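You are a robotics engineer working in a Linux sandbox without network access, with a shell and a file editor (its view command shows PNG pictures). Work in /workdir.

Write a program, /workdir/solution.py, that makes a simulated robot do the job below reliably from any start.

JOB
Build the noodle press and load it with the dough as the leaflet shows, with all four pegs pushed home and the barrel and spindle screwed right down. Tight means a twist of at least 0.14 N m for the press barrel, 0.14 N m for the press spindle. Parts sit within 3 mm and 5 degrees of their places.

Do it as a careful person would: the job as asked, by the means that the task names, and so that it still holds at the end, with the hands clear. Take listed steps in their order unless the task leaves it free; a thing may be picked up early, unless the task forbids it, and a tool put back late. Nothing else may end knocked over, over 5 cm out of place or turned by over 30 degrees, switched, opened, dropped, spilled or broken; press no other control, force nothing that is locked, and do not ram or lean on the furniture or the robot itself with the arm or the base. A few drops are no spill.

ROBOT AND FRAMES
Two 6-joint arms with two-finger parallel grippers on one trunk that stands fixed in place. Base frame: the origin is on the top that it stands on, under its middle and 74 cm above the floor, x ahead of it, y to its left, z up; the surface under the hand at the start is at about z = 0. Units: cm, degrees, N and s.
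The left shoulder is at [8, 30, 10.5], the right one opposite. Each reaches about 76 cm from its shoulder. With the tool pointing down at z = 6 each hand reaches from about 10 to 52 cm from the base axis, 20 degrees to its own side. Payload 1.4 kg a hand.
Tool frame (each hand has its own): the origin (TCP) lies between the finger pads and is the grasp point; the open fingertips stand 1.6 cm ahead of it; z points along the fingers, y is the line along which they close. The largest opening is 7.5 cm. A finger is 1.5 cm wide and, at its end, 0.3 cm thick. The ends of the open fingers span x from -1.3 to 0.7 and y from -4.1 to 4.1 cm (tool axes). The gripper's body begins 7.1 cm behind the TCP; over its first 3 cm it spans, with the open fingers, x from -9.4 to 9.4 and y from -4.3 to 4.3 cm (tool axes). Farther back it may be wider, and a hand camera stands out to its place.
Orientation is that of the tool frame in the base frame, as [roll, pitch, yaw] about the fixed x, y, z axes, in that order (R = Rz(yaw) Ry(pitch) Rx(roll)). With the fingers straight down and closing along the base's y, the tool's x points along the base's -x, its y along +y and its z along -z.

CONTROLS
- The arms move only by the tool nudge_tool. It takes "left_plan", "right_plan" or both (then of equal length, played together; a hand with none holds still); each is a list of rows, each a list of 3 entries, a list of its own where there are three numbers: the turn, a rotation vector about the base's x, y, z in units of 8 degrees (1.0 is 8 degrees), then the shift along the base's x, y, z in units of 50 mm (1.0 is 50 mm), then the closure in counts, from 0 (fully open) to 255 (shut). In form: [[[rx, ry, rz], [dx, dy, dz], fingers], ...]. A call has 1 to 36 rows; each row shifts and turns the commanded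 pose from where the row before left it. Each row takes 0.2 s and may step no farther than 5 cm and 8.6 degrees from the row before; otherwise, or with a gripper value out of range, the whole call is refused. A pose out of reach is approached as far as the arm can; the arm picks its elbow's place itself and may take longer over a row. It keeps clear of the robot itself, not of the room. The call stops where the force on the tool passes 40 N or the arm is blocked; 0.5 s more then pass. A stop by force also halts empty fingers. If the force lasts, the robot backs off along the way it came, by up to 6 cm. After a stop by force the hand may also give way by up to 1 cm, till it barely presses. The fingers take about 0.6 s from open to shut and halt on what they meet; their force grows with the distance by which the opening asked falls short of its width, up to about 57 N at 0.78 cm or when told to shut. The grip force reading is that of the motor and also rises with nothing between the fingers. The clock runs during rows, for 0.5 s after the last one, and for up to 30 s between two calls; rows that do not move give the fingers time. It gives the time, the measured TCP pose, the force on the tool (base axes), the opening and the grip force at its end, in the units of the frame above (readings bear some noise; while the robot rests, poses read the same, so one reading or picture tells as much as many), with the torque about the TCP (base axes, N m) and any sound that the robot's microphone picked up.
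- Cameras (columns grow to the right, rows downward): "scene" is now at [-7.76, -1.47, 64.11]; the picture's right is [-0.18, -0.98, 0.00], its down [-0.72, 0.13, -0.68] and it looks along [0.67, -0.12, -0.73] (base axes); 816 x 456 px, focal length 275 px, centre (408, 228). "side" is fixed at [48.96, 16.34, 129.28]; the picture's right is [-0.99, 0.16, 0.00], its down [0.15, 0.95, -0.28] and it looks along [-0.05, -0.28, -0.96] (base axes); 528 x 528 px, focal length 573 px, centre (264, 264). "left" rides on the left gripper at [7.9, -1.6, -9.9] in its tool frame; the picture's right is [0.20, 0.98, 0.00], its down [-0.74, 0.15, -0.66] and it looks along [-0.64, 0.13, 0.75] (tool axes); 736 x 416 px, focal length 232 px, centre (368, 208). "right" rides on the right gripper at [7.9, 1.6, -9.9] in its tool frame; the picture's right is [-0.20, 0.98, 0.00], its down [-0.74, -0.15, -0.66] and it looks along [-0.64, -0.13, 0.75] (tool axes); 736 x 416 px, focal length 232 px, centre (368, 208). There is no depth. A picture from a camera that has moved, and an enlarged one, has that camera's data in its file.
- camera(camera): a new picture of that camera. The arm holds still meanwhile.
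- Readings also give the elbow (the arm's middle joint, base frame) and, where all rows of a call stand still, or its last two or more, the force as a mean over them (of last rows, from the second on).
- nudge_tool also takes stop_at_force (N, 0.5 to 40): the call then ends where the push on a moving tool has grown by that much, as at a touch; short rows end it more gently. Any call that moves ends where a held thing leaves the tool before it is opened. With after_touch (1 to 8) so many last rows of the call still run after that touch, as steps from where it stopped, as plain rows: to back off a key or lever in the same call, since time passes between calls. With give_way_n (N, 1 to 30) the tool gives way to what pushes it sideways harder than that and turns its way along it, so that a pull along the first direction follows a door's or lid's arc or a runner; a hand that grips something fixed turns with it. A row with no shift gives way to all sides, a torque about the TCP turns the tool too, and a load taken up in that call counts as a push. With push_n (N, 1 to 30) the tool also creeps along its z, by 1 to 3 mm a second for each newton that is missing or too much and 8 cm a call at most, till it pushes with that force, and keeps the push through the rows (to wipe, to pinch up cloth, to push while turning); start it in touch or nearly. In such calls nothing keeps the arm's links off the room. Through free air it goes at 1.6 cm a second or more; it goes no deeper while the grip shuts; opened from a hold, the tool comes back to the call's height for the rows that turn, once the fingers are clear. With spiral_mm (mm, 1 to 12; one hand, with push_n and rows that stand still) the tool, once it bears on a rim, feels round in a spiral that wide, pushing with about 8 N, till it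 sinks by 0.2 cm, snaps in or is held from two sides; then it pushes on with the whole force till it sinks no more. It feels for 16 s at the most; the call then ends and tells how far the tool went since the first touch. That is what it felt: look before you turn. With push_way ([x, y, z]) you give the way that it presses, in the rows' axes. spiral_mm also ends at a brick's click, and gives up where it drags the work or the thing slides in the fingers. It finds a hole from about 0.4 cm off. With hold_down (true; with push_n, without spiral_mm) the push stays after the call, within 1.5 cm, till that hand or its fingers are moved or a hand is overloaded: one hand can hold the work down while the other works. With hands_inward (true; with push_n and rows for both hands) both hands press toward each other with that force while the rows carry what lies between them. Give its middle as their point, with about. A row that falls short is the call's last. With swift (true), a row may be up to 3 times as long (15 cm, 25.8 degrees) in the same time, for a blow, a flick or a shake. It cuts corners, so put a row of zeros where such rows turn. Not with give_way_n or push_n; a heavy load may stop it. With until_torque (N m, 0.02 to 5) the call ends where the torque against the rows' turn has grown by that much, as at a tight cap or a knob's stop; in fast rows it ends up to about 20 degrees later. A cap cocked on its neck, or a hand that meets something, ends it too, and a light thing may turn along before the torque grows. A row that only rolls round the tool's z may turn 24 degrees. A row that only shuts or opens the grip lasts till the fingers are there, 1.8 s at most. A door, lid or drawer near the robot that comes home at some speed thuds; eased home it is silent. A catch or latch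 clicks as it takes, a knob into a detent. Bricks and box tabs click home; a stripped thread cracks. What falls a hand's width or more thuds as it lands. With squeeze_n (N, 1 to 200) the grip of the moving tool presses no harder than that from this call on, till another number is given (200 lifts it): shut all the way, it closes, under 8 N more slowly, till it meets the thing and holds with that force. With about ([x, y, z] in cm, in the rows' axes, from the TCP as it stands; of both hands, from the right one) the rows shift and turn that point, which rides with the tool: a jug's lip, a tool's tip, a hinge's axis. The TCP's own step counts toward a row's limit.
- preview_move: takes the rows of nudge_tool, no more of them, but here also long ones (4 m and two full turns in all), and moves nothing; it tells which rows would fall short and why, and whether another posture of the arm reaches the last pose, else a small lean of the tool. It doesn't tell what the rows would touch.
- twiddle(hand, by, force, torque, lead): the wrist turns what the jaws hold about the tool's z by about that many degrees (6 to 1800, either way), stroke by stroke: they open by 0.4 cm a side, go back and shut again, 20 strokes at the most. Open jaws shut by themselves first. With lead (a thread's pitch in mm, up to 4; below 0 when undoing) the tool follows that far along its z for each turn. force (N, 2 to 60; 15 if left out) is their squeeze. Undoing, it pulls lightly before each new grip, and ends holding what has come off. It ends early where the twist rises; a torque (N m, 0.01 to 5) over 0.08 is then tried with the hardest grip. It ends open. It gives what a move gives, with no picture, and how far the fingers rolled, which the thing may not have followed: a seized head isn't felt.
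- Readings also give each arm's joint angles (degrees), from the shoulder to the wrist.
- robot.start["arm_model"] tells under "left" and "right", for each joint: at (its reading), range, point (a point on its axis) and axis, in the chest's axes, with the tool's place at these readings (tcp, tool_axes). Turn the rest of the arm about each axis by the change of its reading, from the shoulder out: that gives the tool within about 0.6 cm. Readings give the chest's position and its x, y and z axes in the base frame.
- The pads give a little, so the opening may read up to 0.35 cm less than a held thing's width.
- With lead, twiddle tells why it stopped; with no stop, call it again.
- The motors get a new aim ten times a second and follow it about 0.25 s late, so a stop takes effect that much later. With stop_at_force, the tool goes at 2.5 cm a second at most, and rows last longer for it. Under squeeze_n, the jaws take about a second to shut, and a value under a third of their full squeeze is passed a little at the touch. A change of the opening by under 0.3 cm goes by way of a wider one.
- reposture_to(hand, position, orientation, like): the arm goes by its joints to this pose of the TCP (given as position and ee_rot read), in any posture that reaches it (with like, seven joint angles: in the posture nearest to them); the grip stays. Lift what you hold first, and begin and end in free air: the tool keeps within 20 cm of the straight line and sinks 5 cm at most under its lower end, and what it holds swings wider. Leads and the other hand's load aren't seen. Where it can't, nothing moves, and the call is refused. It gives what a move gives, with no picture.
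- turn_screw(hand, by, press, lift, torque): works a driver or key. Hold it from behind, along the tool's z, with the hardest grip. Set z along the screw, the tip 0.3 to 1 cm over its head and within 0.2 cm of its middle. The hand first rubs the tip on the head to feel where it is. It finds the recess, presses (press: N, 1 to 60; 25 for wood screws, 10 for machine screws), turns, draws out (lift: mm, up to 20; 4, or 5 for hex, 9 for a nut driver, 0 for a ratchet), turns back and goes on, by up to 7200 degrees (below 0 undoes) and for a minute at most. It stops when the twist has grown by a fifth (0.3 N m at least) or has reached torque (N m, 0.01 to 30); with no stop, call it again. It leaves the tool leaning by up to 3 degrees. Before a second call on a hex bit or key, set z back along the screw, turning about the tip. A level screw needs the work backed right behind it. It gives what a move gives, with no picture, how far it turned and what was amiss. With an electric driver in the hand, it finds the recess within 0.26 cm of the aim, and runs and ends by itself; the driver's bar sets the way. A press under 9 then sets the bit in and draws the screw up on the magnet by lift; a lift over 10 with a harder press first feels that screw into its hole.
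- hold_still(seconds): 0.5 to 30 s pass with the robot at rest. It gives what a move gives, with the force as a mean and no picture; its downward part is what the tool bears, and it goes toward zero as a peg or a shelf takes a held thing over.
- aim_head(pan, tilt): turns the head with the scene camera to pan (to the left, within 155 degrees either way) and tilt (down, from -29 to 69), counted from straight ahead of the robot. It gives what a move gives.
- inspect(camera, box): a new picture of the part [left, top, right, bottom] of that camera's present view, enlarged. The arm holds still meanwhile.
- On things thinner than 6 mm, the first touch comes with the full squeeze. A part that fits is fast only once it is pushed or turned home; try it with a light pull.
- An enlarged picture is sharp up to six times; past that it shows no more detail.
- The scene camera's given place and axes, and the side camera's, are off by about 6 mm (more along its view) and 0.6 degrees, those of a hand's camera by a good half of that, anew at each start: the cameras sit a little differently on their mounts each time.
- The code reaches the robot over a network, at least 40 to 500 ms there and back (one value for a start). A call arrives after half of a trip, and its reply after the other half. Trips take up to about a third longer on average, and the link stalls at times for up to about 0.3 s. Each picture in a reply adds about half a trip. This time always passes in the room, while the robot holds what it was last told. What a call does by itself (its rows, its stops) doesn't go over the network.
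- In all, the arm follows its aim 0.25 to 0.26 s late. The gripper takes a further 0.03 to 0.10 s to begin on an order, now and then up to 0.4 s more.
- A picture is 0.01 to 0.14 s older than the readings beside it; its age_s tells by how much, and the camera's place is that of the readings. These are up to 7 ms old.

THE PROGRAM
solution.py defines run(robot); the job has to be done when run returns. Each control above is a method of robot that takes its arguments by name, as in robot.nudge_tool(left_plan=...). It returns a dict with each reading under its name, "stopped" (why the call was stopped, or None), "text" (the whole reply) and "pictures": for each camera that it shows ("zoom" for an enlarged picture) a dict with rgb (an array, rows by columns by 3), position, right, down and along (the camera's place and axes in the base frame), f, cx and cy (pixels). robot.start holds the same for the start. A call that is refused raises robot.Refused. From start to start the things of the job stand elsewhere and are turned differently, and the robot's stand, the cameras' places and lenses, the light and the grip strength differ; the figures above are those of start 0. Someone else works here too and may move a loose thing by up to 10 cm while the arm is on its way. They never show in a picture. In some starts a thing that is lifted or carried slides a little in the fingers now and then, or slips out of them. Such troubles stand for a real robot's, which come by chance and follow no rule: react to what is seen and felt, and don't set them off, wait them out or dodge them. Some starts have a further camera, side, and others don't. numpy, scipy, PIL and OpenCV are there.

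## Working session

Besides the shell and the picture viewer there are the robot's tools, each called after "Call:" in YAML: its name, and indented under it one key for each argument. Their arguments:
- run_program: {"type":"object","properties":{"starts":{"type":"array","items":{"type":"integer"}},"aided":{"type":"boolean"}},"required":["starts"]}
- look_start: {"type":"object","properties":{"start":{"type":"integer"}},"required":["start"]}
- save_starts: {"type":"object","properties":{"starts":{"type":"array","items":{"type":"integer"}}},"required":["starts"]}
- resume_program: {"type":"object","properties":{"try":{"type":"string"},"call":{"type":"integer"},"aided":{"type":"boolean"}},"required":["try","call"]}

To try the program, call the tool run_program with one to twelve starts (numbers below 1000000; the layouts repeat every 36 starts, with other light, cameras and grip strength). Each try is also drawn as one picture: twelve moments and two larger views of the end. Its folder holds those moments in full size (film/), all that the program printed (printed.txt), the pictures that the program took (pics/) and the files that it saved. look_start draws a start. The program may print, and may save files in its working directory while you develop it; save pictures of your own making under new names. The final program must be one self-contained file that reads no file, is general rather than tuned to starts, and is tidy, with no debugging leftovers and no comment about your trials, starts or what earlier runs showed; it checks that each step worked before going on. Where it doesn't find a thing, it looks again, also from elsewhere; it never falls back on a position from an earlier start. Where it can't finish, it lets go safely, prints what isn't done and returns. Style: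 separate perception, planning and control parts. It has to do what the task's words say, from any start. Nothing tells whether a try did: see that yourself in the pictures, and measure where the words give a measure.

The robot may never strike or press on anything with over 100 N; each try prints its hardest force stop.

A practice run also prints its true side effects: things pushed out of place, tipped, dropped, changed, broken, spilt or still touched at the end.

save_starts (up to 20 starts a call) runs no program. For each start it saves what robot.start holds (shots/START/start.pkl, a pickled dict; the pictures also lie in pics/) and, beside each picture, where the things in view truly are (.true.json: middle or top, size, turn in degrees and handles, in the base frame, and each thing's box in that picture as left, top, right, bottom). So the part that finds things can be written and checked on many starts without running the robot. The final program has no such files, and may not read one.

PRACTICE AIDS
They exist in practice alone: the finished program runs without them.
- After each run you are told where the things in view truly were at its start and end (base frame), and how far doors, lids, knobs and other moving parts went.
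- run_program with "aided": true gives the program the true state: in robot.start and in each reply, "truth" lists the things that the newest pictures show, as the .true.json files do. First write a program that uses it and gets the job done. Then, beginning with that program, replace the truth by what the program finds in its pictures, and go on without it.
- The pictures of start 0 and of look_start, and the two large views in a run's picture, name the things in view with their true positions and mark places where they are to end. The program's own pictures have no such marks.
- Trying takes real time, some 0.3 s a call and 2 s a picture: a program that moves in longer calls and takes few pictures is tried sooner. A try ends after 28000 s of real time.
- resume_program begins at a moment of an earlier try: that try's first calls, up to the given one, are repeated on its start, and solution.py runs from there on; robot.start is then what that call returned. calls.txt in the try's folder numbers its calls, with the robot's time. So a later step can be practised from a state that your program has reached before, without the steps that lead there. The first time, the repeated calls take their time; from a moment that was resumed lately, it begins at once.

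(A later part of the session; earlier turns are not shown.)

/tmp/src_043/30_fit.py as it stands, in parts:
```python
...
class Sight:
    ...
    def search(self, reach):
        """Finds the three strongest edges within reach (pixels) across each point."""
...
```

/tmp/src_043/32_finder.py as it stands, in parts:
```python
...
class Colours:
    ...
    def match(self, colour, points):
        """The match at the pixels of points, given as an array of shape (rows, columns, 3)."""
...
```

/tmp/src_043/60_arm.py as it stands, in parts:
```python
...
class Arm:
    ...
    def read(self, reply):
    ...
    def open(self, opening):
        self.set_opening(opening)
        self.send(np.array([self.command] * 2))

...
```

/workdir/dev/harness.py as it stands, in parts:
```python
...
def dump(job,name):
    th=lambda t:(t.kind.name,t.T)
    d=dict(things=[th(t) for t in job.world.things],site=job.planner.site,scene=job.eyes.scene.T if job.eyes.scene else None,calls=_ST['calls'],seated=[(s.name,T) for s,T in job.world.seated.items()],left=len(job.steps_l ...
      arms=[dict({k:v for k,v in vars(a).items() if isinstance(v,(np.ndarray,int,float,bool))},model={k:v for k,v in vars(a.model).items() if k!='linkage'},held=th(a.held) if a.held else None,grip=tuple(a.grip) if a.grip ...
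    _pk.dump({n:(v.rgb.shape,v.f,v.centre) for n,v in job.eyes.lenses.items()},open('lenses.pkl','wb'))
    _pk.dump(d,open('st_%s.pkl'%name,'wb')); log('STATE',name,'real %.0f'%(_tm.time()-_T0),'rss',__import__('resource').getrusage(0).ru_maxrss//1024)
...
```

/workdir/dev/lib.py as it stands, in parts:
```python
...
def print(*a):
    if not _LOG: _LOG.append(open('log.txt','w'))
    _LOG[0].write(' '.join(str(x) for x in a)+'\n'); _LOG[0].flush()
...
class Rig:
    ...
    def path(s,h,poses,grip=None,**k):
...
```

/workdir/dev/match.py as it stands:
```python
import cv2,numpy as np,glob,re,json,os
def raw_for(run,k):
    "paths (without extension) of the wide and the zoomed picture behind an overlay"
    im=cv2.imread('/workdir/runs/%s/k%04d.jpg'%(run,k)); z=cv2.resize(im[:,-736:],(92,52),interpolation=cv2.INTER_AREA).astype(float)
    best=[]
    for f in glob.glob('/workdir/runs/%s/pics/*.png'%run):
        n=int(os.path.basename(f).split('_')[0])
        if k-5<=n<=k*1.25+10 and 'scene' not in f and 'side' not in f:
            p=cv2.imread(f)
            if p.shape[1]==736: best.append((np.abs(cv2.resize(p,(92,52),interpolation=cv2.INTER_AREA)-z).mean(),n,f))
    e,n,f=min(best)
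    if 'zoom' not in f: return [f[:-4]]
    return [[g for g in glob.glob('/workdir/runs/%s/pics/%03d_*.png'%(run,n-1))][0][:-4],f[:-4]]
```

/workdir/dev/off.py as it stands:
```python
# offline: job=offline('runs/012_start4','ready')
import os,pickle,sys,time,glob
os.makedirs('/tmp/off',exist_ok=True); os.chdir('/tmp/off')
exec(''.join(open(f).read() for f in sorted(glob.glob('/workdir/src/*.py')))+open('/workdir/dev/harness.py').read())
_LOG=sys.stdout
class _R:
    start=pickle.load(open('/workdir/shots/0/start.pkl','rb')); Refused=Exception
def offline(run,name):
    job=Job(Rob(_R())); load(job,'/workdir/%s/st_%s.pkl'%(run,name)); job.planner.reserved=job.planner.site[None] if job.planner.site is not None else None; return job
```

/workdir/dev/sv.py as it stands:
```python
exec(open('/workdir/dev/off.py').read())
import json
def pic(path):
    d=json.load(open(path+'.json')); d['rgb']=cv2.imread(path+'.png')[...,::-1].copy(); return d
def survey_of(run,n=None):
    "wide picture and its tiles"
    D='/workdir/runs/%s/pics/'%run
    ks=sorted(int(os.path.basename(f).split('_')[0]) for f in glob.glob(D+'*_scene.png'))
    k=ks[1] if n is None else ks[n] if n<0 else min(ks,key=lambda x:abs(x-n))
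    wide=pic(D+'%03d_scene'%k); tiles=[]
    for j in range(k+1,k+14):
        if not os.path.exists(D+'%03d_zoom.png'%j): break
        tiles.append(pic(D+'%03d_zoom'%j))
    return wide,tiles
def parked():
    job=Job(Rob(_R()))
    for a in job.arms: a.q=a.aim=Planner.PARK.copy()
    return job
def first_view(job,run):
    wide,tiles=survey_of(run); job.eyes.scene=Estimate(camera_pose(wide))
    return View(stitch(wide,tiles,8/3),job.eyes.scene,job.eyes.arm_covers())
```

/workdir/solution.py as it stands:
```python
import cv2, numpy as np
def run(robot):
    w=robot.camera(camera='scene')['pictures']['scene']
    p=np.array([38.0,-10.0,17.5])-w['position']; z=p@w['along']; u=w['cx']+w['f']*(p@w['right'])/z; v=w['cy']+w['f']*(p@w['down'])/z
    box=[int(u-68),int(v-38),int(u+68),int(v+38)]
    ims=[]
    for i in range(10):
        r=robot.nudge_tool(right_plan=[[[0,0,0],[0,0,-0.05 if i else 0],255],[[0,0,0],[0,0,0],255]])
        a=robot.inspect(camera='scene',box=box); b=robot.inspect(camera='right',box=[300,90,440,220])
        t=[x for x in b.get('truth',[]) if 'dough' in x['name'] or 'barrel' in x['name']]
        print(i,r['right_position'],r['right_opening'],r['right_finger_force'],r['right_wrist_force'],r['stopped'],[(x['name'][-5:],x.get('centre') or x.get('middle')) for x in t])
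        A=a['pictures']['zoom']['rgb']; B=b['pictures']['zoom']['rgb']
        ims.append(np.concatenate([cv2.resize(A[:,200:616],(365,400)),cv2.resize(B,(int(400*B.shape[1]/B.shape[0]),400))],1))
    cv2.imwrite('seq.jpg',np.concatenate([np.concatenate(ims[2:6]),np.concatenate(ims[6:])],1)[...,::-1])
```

View /workdir/pics/a.jpg

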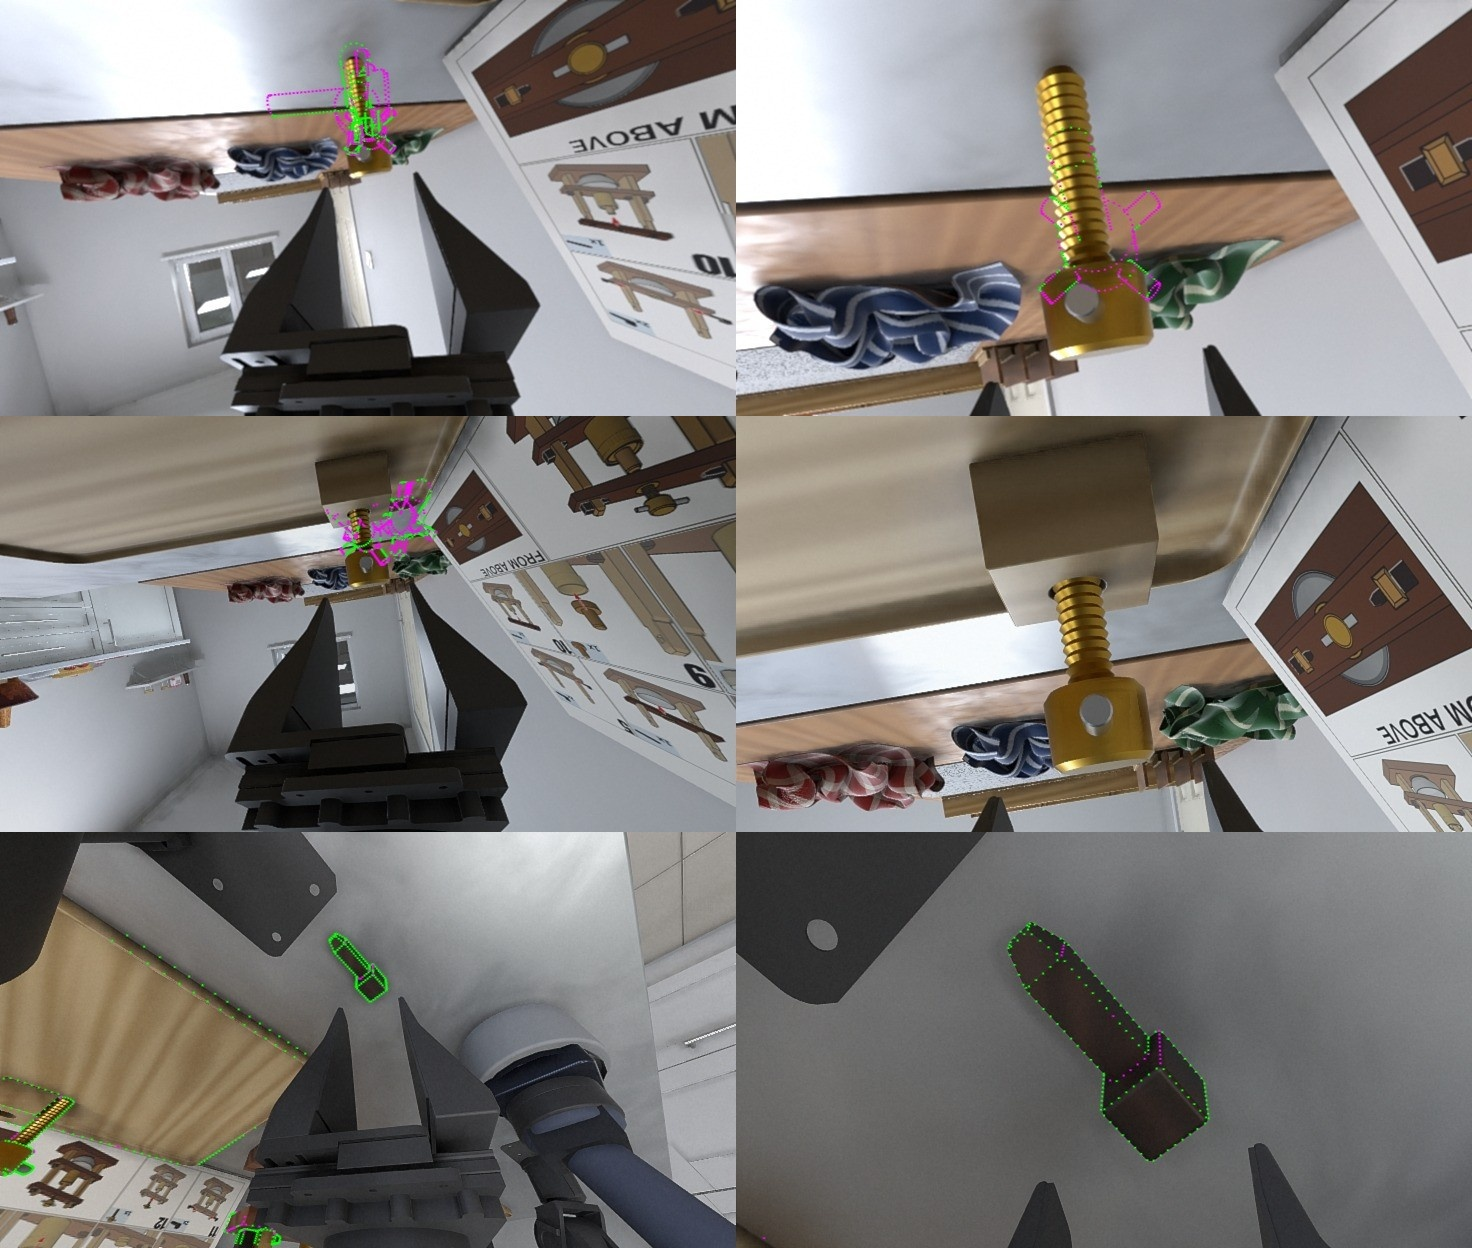

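```bash
cd /workdir; export OMP_NUM_THREADS=1; sed -n 22,34p runs/043_start2/log.txt | cut -c1-200; ls runs/043_start2/pics | grep right.png | head -8; cat > /tmp/sp.py <<'EOF'
exec(open('/workdir/dev/sv.py').read()); exec(open('/workdir/dev/match.py').read())
out=[]
for d in sorted(glob.glob('/workdir/runs/04[03]_start*')):
    run=os.path.basename(d); L=open(d+'/log.txt').read().split('\n'); plan=None
    for l in L:
        m=re.search(r'PLAN \w+ spindle \((\S+) (\S+) (\S+) y(\S+) t(\S+)\)',l)
        if m and plan is None: plan=[float(x) for x in m.groups()]
        if 'LOOK' in l and 'spindle[' in l and plan[4]<5:
            k=int(re.search(r'k(\d+)',l)[1]); out.append((run,k,raw_for(run,k),plan))
json.dump(out,open('/tmp/sp.json','w')); print(len(out))
EOF
python /tmp/sp.py
```

```text
#29 t52   LOOK k0029 right True q mera=0.75 tool [0.00 0.18 -0.02 | 0.3 0.6 0.4]   cpu 0.1
#30 t58    mv r free (24.41 -18.55 17.91 y-129.2 t159.6) miss [-0.05 -0.16 -0.01 | 0.1 -0.0 0.1] F [-0.6, -2.0, -1.8] M [0.02, -0.01, -0.01] op 7.50 
#31 t58   LOOK k0031 right True q mera=0.78 tool [0.07 -0.32 -0.01 | -0.0 0.3 -0.4]   cpu 0.1
#32 t61    mv r free (26.25 -21.86 19.40 y-177.9 t153.6) miss [0.12 -0.11 0.12 | -0.0 -0.5 -0.3] F [0.8, -0.5, 0.5] M [0.0, 0.0, 0.01] op 7.50 
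#33 t61   LOOK k0033 right True q mera=0.78 tool [0.05 -0.01 -0.06 | 0.1 0.1 0.3]   cpu 0.2
#34 t65    mv r free (9.62 -50.67 17.04 y169.8 t170.2) miss [0.07 -0.01 0.10 | -0.2 0.4 -0.1] F [0.4, 0.5, 0.4] M [0.0, -0.01, -0.01] op 7.50 
#35 t65   FOUND [('peg', '(18.16 -53.34 -0.01 y117.3 t0.0)'), ('peg', '(3.98 -48.98 2.40 y130.0 t83.8)')] cpu 2.3
#35 t65  SITE (38.00 -8.00 0.00 y80.2 t0.0) cpu 15.1
#35 t65 STATE ready real 141 rss 343
#35 t65  PLAN base right cost 0.21 5 of 5 tilt 0 (38.29 -13.35 0.00 y87.3 t0.0) (38.00 -8.00 0.00 y80.2 t0.0) cpu 0.5
#35 t65    route 3 cpu 0.1
#36 t88    mv r free (38.29 -13.33 8.73 y132.3 t179.7) miss [-0.10 0.14 -0.10 | -0.1 0.1 0.2] F [-1.1, -0.4, -0.2] M [0.01, -0.01, -0.01] op 7.50 
#37 t88   LOOK k0037 right True q mera=0.81 sure=0.84 tool [0.27 -0.04 -0.04 | -0.1 0.1 -0.0] base[0.04 0.18 0.01 | -0.2 0.1 0.1]  cpu 0.2
000_right.png
031_right.png
032_right.png
035_right.png
037_right.png
040_right.png
043_right.png
046_right.pngTraceback (most recent call last):
  File "/tmp/sp.py", line 9, in <module>
    k=int(re.search(r'k(\d+)',l)[1]); out.append((run,k,raw_for(run,k),plan))
                                                        ~~~~~~~^^^^^^^
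  File "<string>", line 13, in raw_for
IndexError: list index out of range
```

```bash
cd /workdir; wc -l src/*.py; diff -rq src /tmp/src_043; cat dev/b.sh; cat dev/r1.py
```

```text
   155 src/10_geometry.py
   205 src/20_shapes.py
   140 src/22_hand.py
   328 src/25_parts.py
   145 src/28_world.py
   281 src/30_fit.py
   201 src/32_finder.py
    74 src/35_calibration.py
   301 src/40_eyes.py
   218 src/50_room.py
    97 src/52_holds.py
   353 src/54_planner.py
   193 src/60_arm.py
   186 src/70_skills.py
   427 src/80_job.py
    11 src/90_run.py
  3315 total
#!/bin/sh
# builds solution.py from src, the harness and a dev script
cd /workdir; cat src/*.py dev/harness.py "$@" > solution.py; python -c "import ast;ast.parse(open('/workdir/solution.py').read())"
Job.TRIES=9
def _id(seat): return LEAFLET_ORDER.index(seat)
wrapm(Builder,'fit_part',lambda s,r,dt,seat: dump(s,'s%02d'%_id(seat)))
for _n in ('push_home','screw_down'): wrapm(Builder,_n,lambda s,r,dt,seat: dump(s,'t%02d'%_id(seat)))
def run(robot):
    job=Job(Rob(robot))
    try:
        at=resume(job)
        if not at:
            job.get_ready(); dump(job,'ready'); at='ready'
        if at=='ready':
            job.insist(job.place_base); dump(job,'base')
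        job.planner.reserved=job.planner.site[None]
        done=len(job.world.seated)
        if at[0]=='s' and (LEAFLET_ORDER[done-1].kind is PEG or LEAFLET_ORDER[done-1].kind in TURNING_GRIPS): done-=1
        job.steps_left=LEAFLET_ORDER[done:]
        job.assemble(); job.withdraw(); log('DONE'); print('DONE')
    except Exception: log(_tb.format_exc()); print(_tb.format_exc()[-100:])
```

```bash
cd /workdir; cat src/60_arm.py
```

```text
# ======================================================================
# Control: one arm
# ======================================================================

LOST = 'left the tool'      # the robot's words for a held thing that has slipped


class Mishap(Exception):
    """Something went otherwise than planned; a new look and another try may mend it."""

    def __init__(self, text, suspect=None):
        super().__init__(text)
        self.suspect = suspect      # a thing that isn't where it was thought to be


class Arm:
    """Moves an arm to true poses, making up for the lag of its joints."""
    ROW = np.array([3.8, 6.5, 12.0])      # cm, degrees of the tool and degrees of a joint in a row at full pace
    GIVE = np.array([0.72, 0.72, 0.72, 5.7, 5.7, 5.7])      # degrees that a joint gives for each N m
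    DRIFT = 0.3      # the share of a long move's miss that is put down to the commanded pose, which isn't told

    def __init__(self, robot, side):
        self.robot, self.side, self.model = robot, side, ArmModel(side)
        self.linkage = self.model.linkage
        self.q = None
        self.read(robot.start)
        self.command = self.linkage.tool(self.q)
        self.aim = self.q                   # the posture last asked for
        self.sense = np.zeros(6)            # the way that each joint last turned
        self.friction = np.array([0.22, 0.3, 0.25, 0.4, 0.27, 0.27])
        self.trim = np.zeros(6)
        self.fingers = 0
        self.held = None                    # a thing whose pose is given in the tool's frame
        self.grip = None
        self.taken = self.gripped = None    # the held thing's pose and the opening when it last came to rest
        self.fingers_seen = False

    def read(self, reply):
        roll, pitch, yaw = reply[self.side + '_ee_rot']
        q = self.linkage.solve(shift(reply[self.side + '_position']) @ rot_z(yaw) @ rot_y(pitch) @ rot_x(roll))
        if not np.isfinite(q).all():
            q = np.delete(reply[self.side + '_joint angles'], 2)
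        if self.q is not None:
            self.model.travel(self.q, q)
        self.q, self.opening = q, reply[self.side + '_opening']
        self.torque = np.array(reply[self.side + '_wrist_torque'])

    @property
    def tool(self):
        return self.model.tool(self.q)

    def carry(self, thing):
        self.held, self.taken, self.gripped = thing, thing and thing.T, self.opening
        self.model.load = thing.kind.weight if thing else 0.0

    def load_points(self):
        return apply(self.held.T, self.held.kind.skin) if self.held else None

    def droop(self, q):
        return self.GIVE * (self.linkage.gravity(q, self.model.load) - self.linkage.gravity(q, 0.0))

    def commands_for(self, postures):
        return self.linkage.tool(np.clip(postures - self.droop(postures), self.linkage.LOW, self.linkage.HIGH))

    def send(self, commands, **options):
        """Plays commanded poses, one to a row. A few rows that the robot cuts short are passed over."""
        patience = 4
        while len(commands):
            commands = self.within_rows(commands)
            some = commands[:36]
            steps = step_between(np.r_[self.command[None], some[:-1]], some)
            rows = [[(step[:3] / (8 * RAD)).tolist(), (step[3:] / 5).tolist(), self.fingers] for step in steps]
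            try:
                reply = self.robot.nudge_tool(**{self.side + '_plan': rows}, **options)
            except self.robot.Refused as refusal:
                reply = dict(self.robot.hold_still(seconds=0.5), stopped=str(refusal))
            self.read(reply)
            stopped, short = reply['stopped'], re.search(r'out of reach.*?row (\d+)', reply['text'])
            self.command = self.commands_for(self.q) if stopped or short else some[-1]
            if LOST in (stopped or '') and not self.held and patience:      # it is known, or no part was carried
                commands, patience = commands[int(re.search(r'row (\d+)|$', stopped)[1] or 1) - 1:], patience - 1
                continue
            commands = commands[int(short[1]) + 1 if short else 36:]
            patience -= bool(short)
            if short and not (patience > 0 and len(commands)):
                stopped = 'the arm fell short of a pose'
            if self.held and LOST in (stopped or ''):
                self.read(self.robot.hold_still(seconds=2))
            if self.held and self.opening < max(self.gripped - 0.7, self.gripped / 2):
                self.carry(None)
                stopped = stopped or 'the part has left the fingers'
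            if stopped:
                self.aim, self.trim, self.sense = self.q, np.zeros(6), np.zeros(6)
                self.command = self.commands_for(self.q)
                raise Mishap(stopped)

    def timed(self, postures, pace):
        """Postures for rows along a chain of postures, starting and ending gently."""
        fine = np.concatenate([np.linspace(a, b, int(np.abs(b - a).max() / 2) + 1, endpoint=False)
                               for a, b in zip(postures, postures[1:])] + [postures[-1:]])
        tools = self.linkage.tool(fine)
        steps = step_between(tools[:-1], tools[1:])
        sizes = np.c_[np.linalg.norm(steps[:, 3:], axis=1), np.linalg.norm(steps[:, :3], axis=1) / RAD,
                      np.abs(np.diff(fine, axis=0)).max(1)]
        clock = np.r_[0, np.cumsum((sizes / self.ROW).max(1) / pace + 1e-9)]
        for count in itertools.count(1):
            speeds = np.minimum(1, np.minimum(np.arange(1, count + 1), np.arange(count, 0, -1)) / 3.5)
            if speeds.sum() >= clock[-1]:
                times = np.cumsum(speeds) * clock[-1] / speeds.sum()
                return np.stack([np.interp(times, clock, column) for column in fine.T], 1)

    def follow(self, postures, pace=1.0, free=True, **options):
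        """Goes through postures. free says that the move ends touching nothing, so that its lag tells something."""
        start = self.aim
        rows = self.timed(np.r_[start[None], postures], pace)
        lags, anchor = [], start
        for q in rows:
            turned = np.abs(q - anchor) > 0.07
            self.sense = np.where(turned, np.sign(q - anchor), self.sense)
            anchor = np.where(turned, q, anchor)
            lags.append(self.friction * self.sense + self.trim * np.exp(-(length(q - start) / 25) ** 2))
        self.trim = lags[-1] - self.friction * self.sense
        self.aim = rows[-1]
        commands = self.commands_for(rows + lags)
        self.send(np.r_[commands, commands[-1:]], **options)
        if free:
            miss, far = self.aim - self.q, np.abs(self.aim - start) > 2
            lesson = np.clip(0.2 * miss * self.sense, -0.06, 0.06) * far
            self.friction = np.clip(self.friction + lesson, 0.08, 0.9)
            unexplained = miss - np.clip(0.5 * miss, -0.2, 0.2)
            if length(self.aim - start) > 40 and not self.held:
                self.command = moved(self.command, self.DRIFT * step_between(*self.linkage.tool(np.array([self.aim, self.q]))))
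                unexplained -= self.DRIFT * miss
            self.trim = np.clip(self.trim + unexplained - lesson * self.sense, -3, 3)

    def within_rows(self, commands):
        """The commands, with poses put between those that lie too far apart for one row."""
        chain = np.r_[self.command[None], commands]
        steps = step_between(chain[:-1], chain[1:])
        counts = np.maximum(np.linalg.norm(steps[:, 3:], axis=1) / 4.9, np.linalg.norm(steps[:, :3], axis=1) / RAD / 8.4)
        return np.concatenate([moved(T, np.outer(np.arange(1, n + 1) / n, step))
                               for T, step, n in zip(chain, steps, counts.astype(int) + 1)])

    def trace(self, poses, pace=0.4, free=True, **options):
        """Moves the tool through true poses."""
        postures = self.model.solve(poses)
        if np.any(self.linkage.margin(postures) < -3):
            raise Mishap('a pose is out of reach')
        self.follow(postures, pace, free, **options)

    def slide(self, T, pace=0.4, free=True, **options):
        """Moves the tool straight to a true pose."""
        self.trace(straight(self.model.tool(self.aim), T), pace, free, **options)

    def shake_loose(self):
        """Rocks the joints less and less, which leaves them in the middle of their friction's play."""
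        swing = np.outer((1, -0.8, 0.6, -0.45, 0.3, -0.15, 0, 0), (2 * self.friction + 0.2) * (1, 1, -1, 1, 1, 1))
        self.sense = np.zeros(6)
        self.send(self.commands_for(self.aim + self.trim + swing))
        self.trim = np.clip(self.trim + 0.8 * (self.aim - self.q), -3, 3)

    def settle(self, T, tolerance=0.1, tries=3):
        """Slides to a pose in free air, and corrects what the joints' friction leaves over."""
        self.slide(T)
        for _ in range(tries):
            if self.off(T) < tolerance:
                break
            self.shake_loose()

    def off(self, T):
        """How far the fingers, and what they hold, are from where they would be with the tool at T."""
        points = np.array([(0, -3, 1), (0, 3, 1)])
        if self.held:
            points = np.r_[points, apply(self.held.T, self.held.shape.vertices())]
        return np.linalg.norm(apply(self.tool, points) - apply(T, points), axis=1).max()

    def set_opening(self, opening):
        """The fingers take this opening during the next move."""
        self.fingers = int(round(255 * (1 - min(opening, OPEN) / OPEN)))

    def open(self, opening):
        self.set_opening(opening)
        self.send(np.array([self.command] * 2))

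    def shut(self, squeeze):
        self.set_opening(0.0)
        for _ in range(4):
            before = self.opening
            self.send(np.array([self.command] * 3), squeeze_n=squeeze)
            if squeeze > 8 or abs(self.opening - before) < 0.05:
                break
```

```bash
cd /workdir; cat src/70_skills.py; cat src/90_run.py
```

```text
# ======================================================================
# Control: taking, carrying and setting down
# ======================================================================

class Hands:
    """The skills that move parts about the table."""

    def __init__(self, robot):
        self.robot, self.world = robot, World()
        self.arms = [Arm(robot, 'left'), Arm(robot, 'right')]
        self.eyes = Eyes(robot, self.world, self.arms)
        self.planner = Planner(self.world, self.arms)

    def fold_arms(self):
        """Draws both arms in and up, out of the scene camera's way, before anything is known of the table."""
        for arm in self.arms:
            heading = arm.q[0]
            arm.set_opening(OPEN)
            for posture in ([heading, -18, 85, 80, 90, 0], np.r_[heading, FOLDED], Planner.PARK):
                arm.follow(np.array([posture]))

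    def travel(self, arm, goal, opening=None):
        """Goes to a posture by a free way; the other arm makes room first."""
        for other in self.arms:
            if other is not arm:
                self.park(other)
        self.go(arm, goal, opening)

    def room(self, arm):
        other = self.other(arm)
        return Room(arm.model, self.world.bodies() + [(arm_shape(other.model, other.q), ORIGIN)])

    def go(self, arm, goal, opening=None):
        way = self.room(arm).route(arm.aim, goal, max(arm.opening, opening or 0), arm.load_points())
        if opening:
            arm.set_opening(opening)
        arm.follow(way[1:], 0.7 if arm.held else 1.0)

    def other(self, arm):
        return self.arms[1 - self.arms.index(arm)]

    @staticmethod
    def is_parked(arm):
        return np.abs(arm.aim - Planner.PARK).max() < 2

    def park(self, arm):
        if not self.is_parked(arm):
            self.go(arm, Planner.PARK)

    def calibrate(self, arm):
        """Lets the hand camera see the table from several postures, to learn the arm's errors."""
        tray = self.world.one(FRAME_TRAY if arm.side == 'left' else FITTINGS_TRAY)
        base = self.world.one(BASE) or tray
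        good = 0
        for target, variant in ((tray, 0), (tray, 1), (base, 2), (base, 1), (tray, 2), (base, 0), (tray, 3)):
            for posture in self.planner.viewpoints(arm, target.centre, variant)[:1]:
                self.travel(arm, posture, OPEN)
                if not arm.fingers_seen:
                    arm.fingers_seen = self.eyes.calibrate_fingers(arm)
                good += self.eyes.look(arm)
            if good == 4:
                return
        if good < 2:
            raise Stuck('the %s hand camera does not show the things on the table' % arm.side)

    def calibrate_arms(self):
        for arm in self.arms:
            self.calibrate(arm)

    def search(self, spots, blind):
        """Searches with the hands' cameras while parts are missing, first where the scene camera is blind."""
        worth = np.where(blind, 1.0, 0.06)
        options = self.world.missing() and [(arm, q, self.eyes.near_sight(arm, q, spots))
                                            for arm in self.arms for q in self.planner.lookouts(arm)]
        for _ in range(16):
            if not self.world.missing() or not options:
                return
            gains = [worth @ shown * (0.7 if self.is_parked(arm) else 1.0) for arm, _, shown in options]
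            arm, q, shown = options.pop(int(np.argmax(gains)))
            worth[shown] *= 0.15
            try:
                self.travel(arm, q, OPEN)
            except Stuck:
                continue
            self.eyes.search_near(arm)

    def examine(self, part):
        """Looks at a part from as near as a hand's camera safely gets."""
        corners = apply(part.T, part.shape.vertices())
        top = np.r_[part.centre[:2], corners[:, 2].max() + 0.5]
        options = [(length(arm.model.tool(q)[:3, 3] - top), arm, q) for arm in self.arms
                   for q in self.planner.lookouts(arm) if self.eyes.near_sight(arm, q, top[None])[0]]
        if options:
            _, arm, q = min(options, key=lambda option: option[0])
            self.travel(arm, q, OPEN)
            if not self.eyes.look(arm, part, corners):
                raise Mishap('the %s is not where it seemed to be' % part.kind.name, part)

    def clear_hands(self):
        """Gets both hands empty and out of the way."""
        for arm in self.arms:
            if not self.is_parked(arm):
                self.planner.shunned.append(arm.tool)
                arm.slide(self.room(arm).way_out(arm.tool, arm.opening, arm.load_points()))
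            if arm.held:
                self.put_down(arm, self.planner.spot_for(arm))
        for arm in self.arms:
            self.park(arm)

    def approach(self, arm, part, hold):
        """Brings the open hand before a part and looks at it; gives the hold as it is now."""
        opening = opening_for(hold.grip.width)
        self.travel(arm, arm.model.solve(hold.back), opening)
        for _ in range(3):
            before = part.T
            if not self.eyes.look(arm, part, apply(part.T, part.shape.vertices()) if part.kind.bulk < 12 else None):
                raise Mishap('the %s is not where it was' % part.kind.name, part)
            motion = part.T @ inverse(before)
            hold = hold._replace(tool=motion @ hold.tool, back=motion @ hold.back, part=motion @ hold.part)
            move, turn = distance_between(arm.tool, hold.back)
            if move > 1.5 or turn > 12 or tilt_of(motion) > 7:
                raise Mishap('the %s is not as it was' % part.kind.name)
            if move < 0.6 and turn < 4:
                break
            arm.slide(hold.back)
        return hold

    def pick(self, arm, part, hold):
        kind, hold = part.kind, self.approach(arm, part, hold)
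        way_in = step_between(hold.tool, hold.back)
        arm.settle(moved(hold.tool, way_in * 0.4), 0.15, 2)
        arm.slide(moved(hold.tool, way_in * 0.03), 0.2)
        if arm.off(hold.tool) > 0.25:
            arm.slide(moved(hold.tool, way_in * 0.03), 0.2)
        if kind is BASE:      # its ring is so low that the fingertips have to rest on the board
            arm.slide(shift(-0.4 * UP) @ hold.tool, 0.1, False)
        arm.shut(kind.squeeze)
        if not -0.55 - kind.give < arm.opening - hold.grip.width < (0.14 if tilt_of(hold.part) < 4 else 0.35):
            gripped = arm.opening
            arm.open(opening_for(max(gripped, hold.grip.width)))
            arm.slide(hold.back)
            raise Mishap('the fingers shut to %.1f cm on the %s' % (gripped, kind.name), part if gripped < 0.4 else None)
        planned = inverse(hold.grip.pose)
        off = step_between(planned, inverse(arm.tool) @ hold.part) * [0, 1, 0, 1, 0, 1]
        self.world.things.remove(part)
        part.T, arm.grip = moved(planned, off), hold.grip
        arm.carry(part)
        lift = lift_for(kind, hold.part, self.world.bodies())
        arm.slide(shift(lift * UP) @ hold.tool, 0.15 if kind is BASE else 0.3)

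    def put_down(self, arm, T):
        """Sets the held part on the table at T."""
        part = arm.held
        for _ in range(3):
            grip = arm.grip
            hold, = self.planner.on_table(arm, part, T, [grip])
            if np.isinf(hold.cost):
                raise Mishap('the %s cannot be set down there' % part.kind.name)
            self.travel(arm, arm.model.solve(shift(lift_for(part.kind) * UP) @ hold.tool))
            self.eyes.look(arm)
            if arm.grip is grip:
                break
        tool = hold.part @ inverse(part.T)
        arm.settle(shift(0.8 * UP) @ tool, 0.3, 2)
        arm.slide(shift(-0.12 * UP) @ tool, 0.15, False)
        self.release(arm, tool @ inverse(hold.tool) @ hold.back, FINGER_GAP)
        part.T = hold.part
        if part.kind.falls_to(part.T)[1] < 5:
            self.world.set_on_floor(part, UP)
            self.world.things.append(part)
        else:
            self.eyes.search_near(arm)

    def release(self, arm, back, gap):
        """Lets the surface take the held part's weight, opens, and backs off."""
        arm.carry(None)
        arm.follow(arm.aim[None], 0.2, False)
        arm.open(opening_for(arm.grip.width, gap))
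        arm.slide(back)

    def make(self, move):
        self.pick(move.arm, move.part, move.take)
        if move.put is not None:
            self.put_down(move.arm, move.put)


def run(robot):
    job = Job(robot)
    try:
        job.build()
        print('The press is built and loaded.')
    except Job.TROUBLES as trouble:
        print('Giving up: %s.' % trouble)
        print('Not done: %s.' % ', '.join(seat.name for seat in job.steps_left))
    job.withdraw()
```

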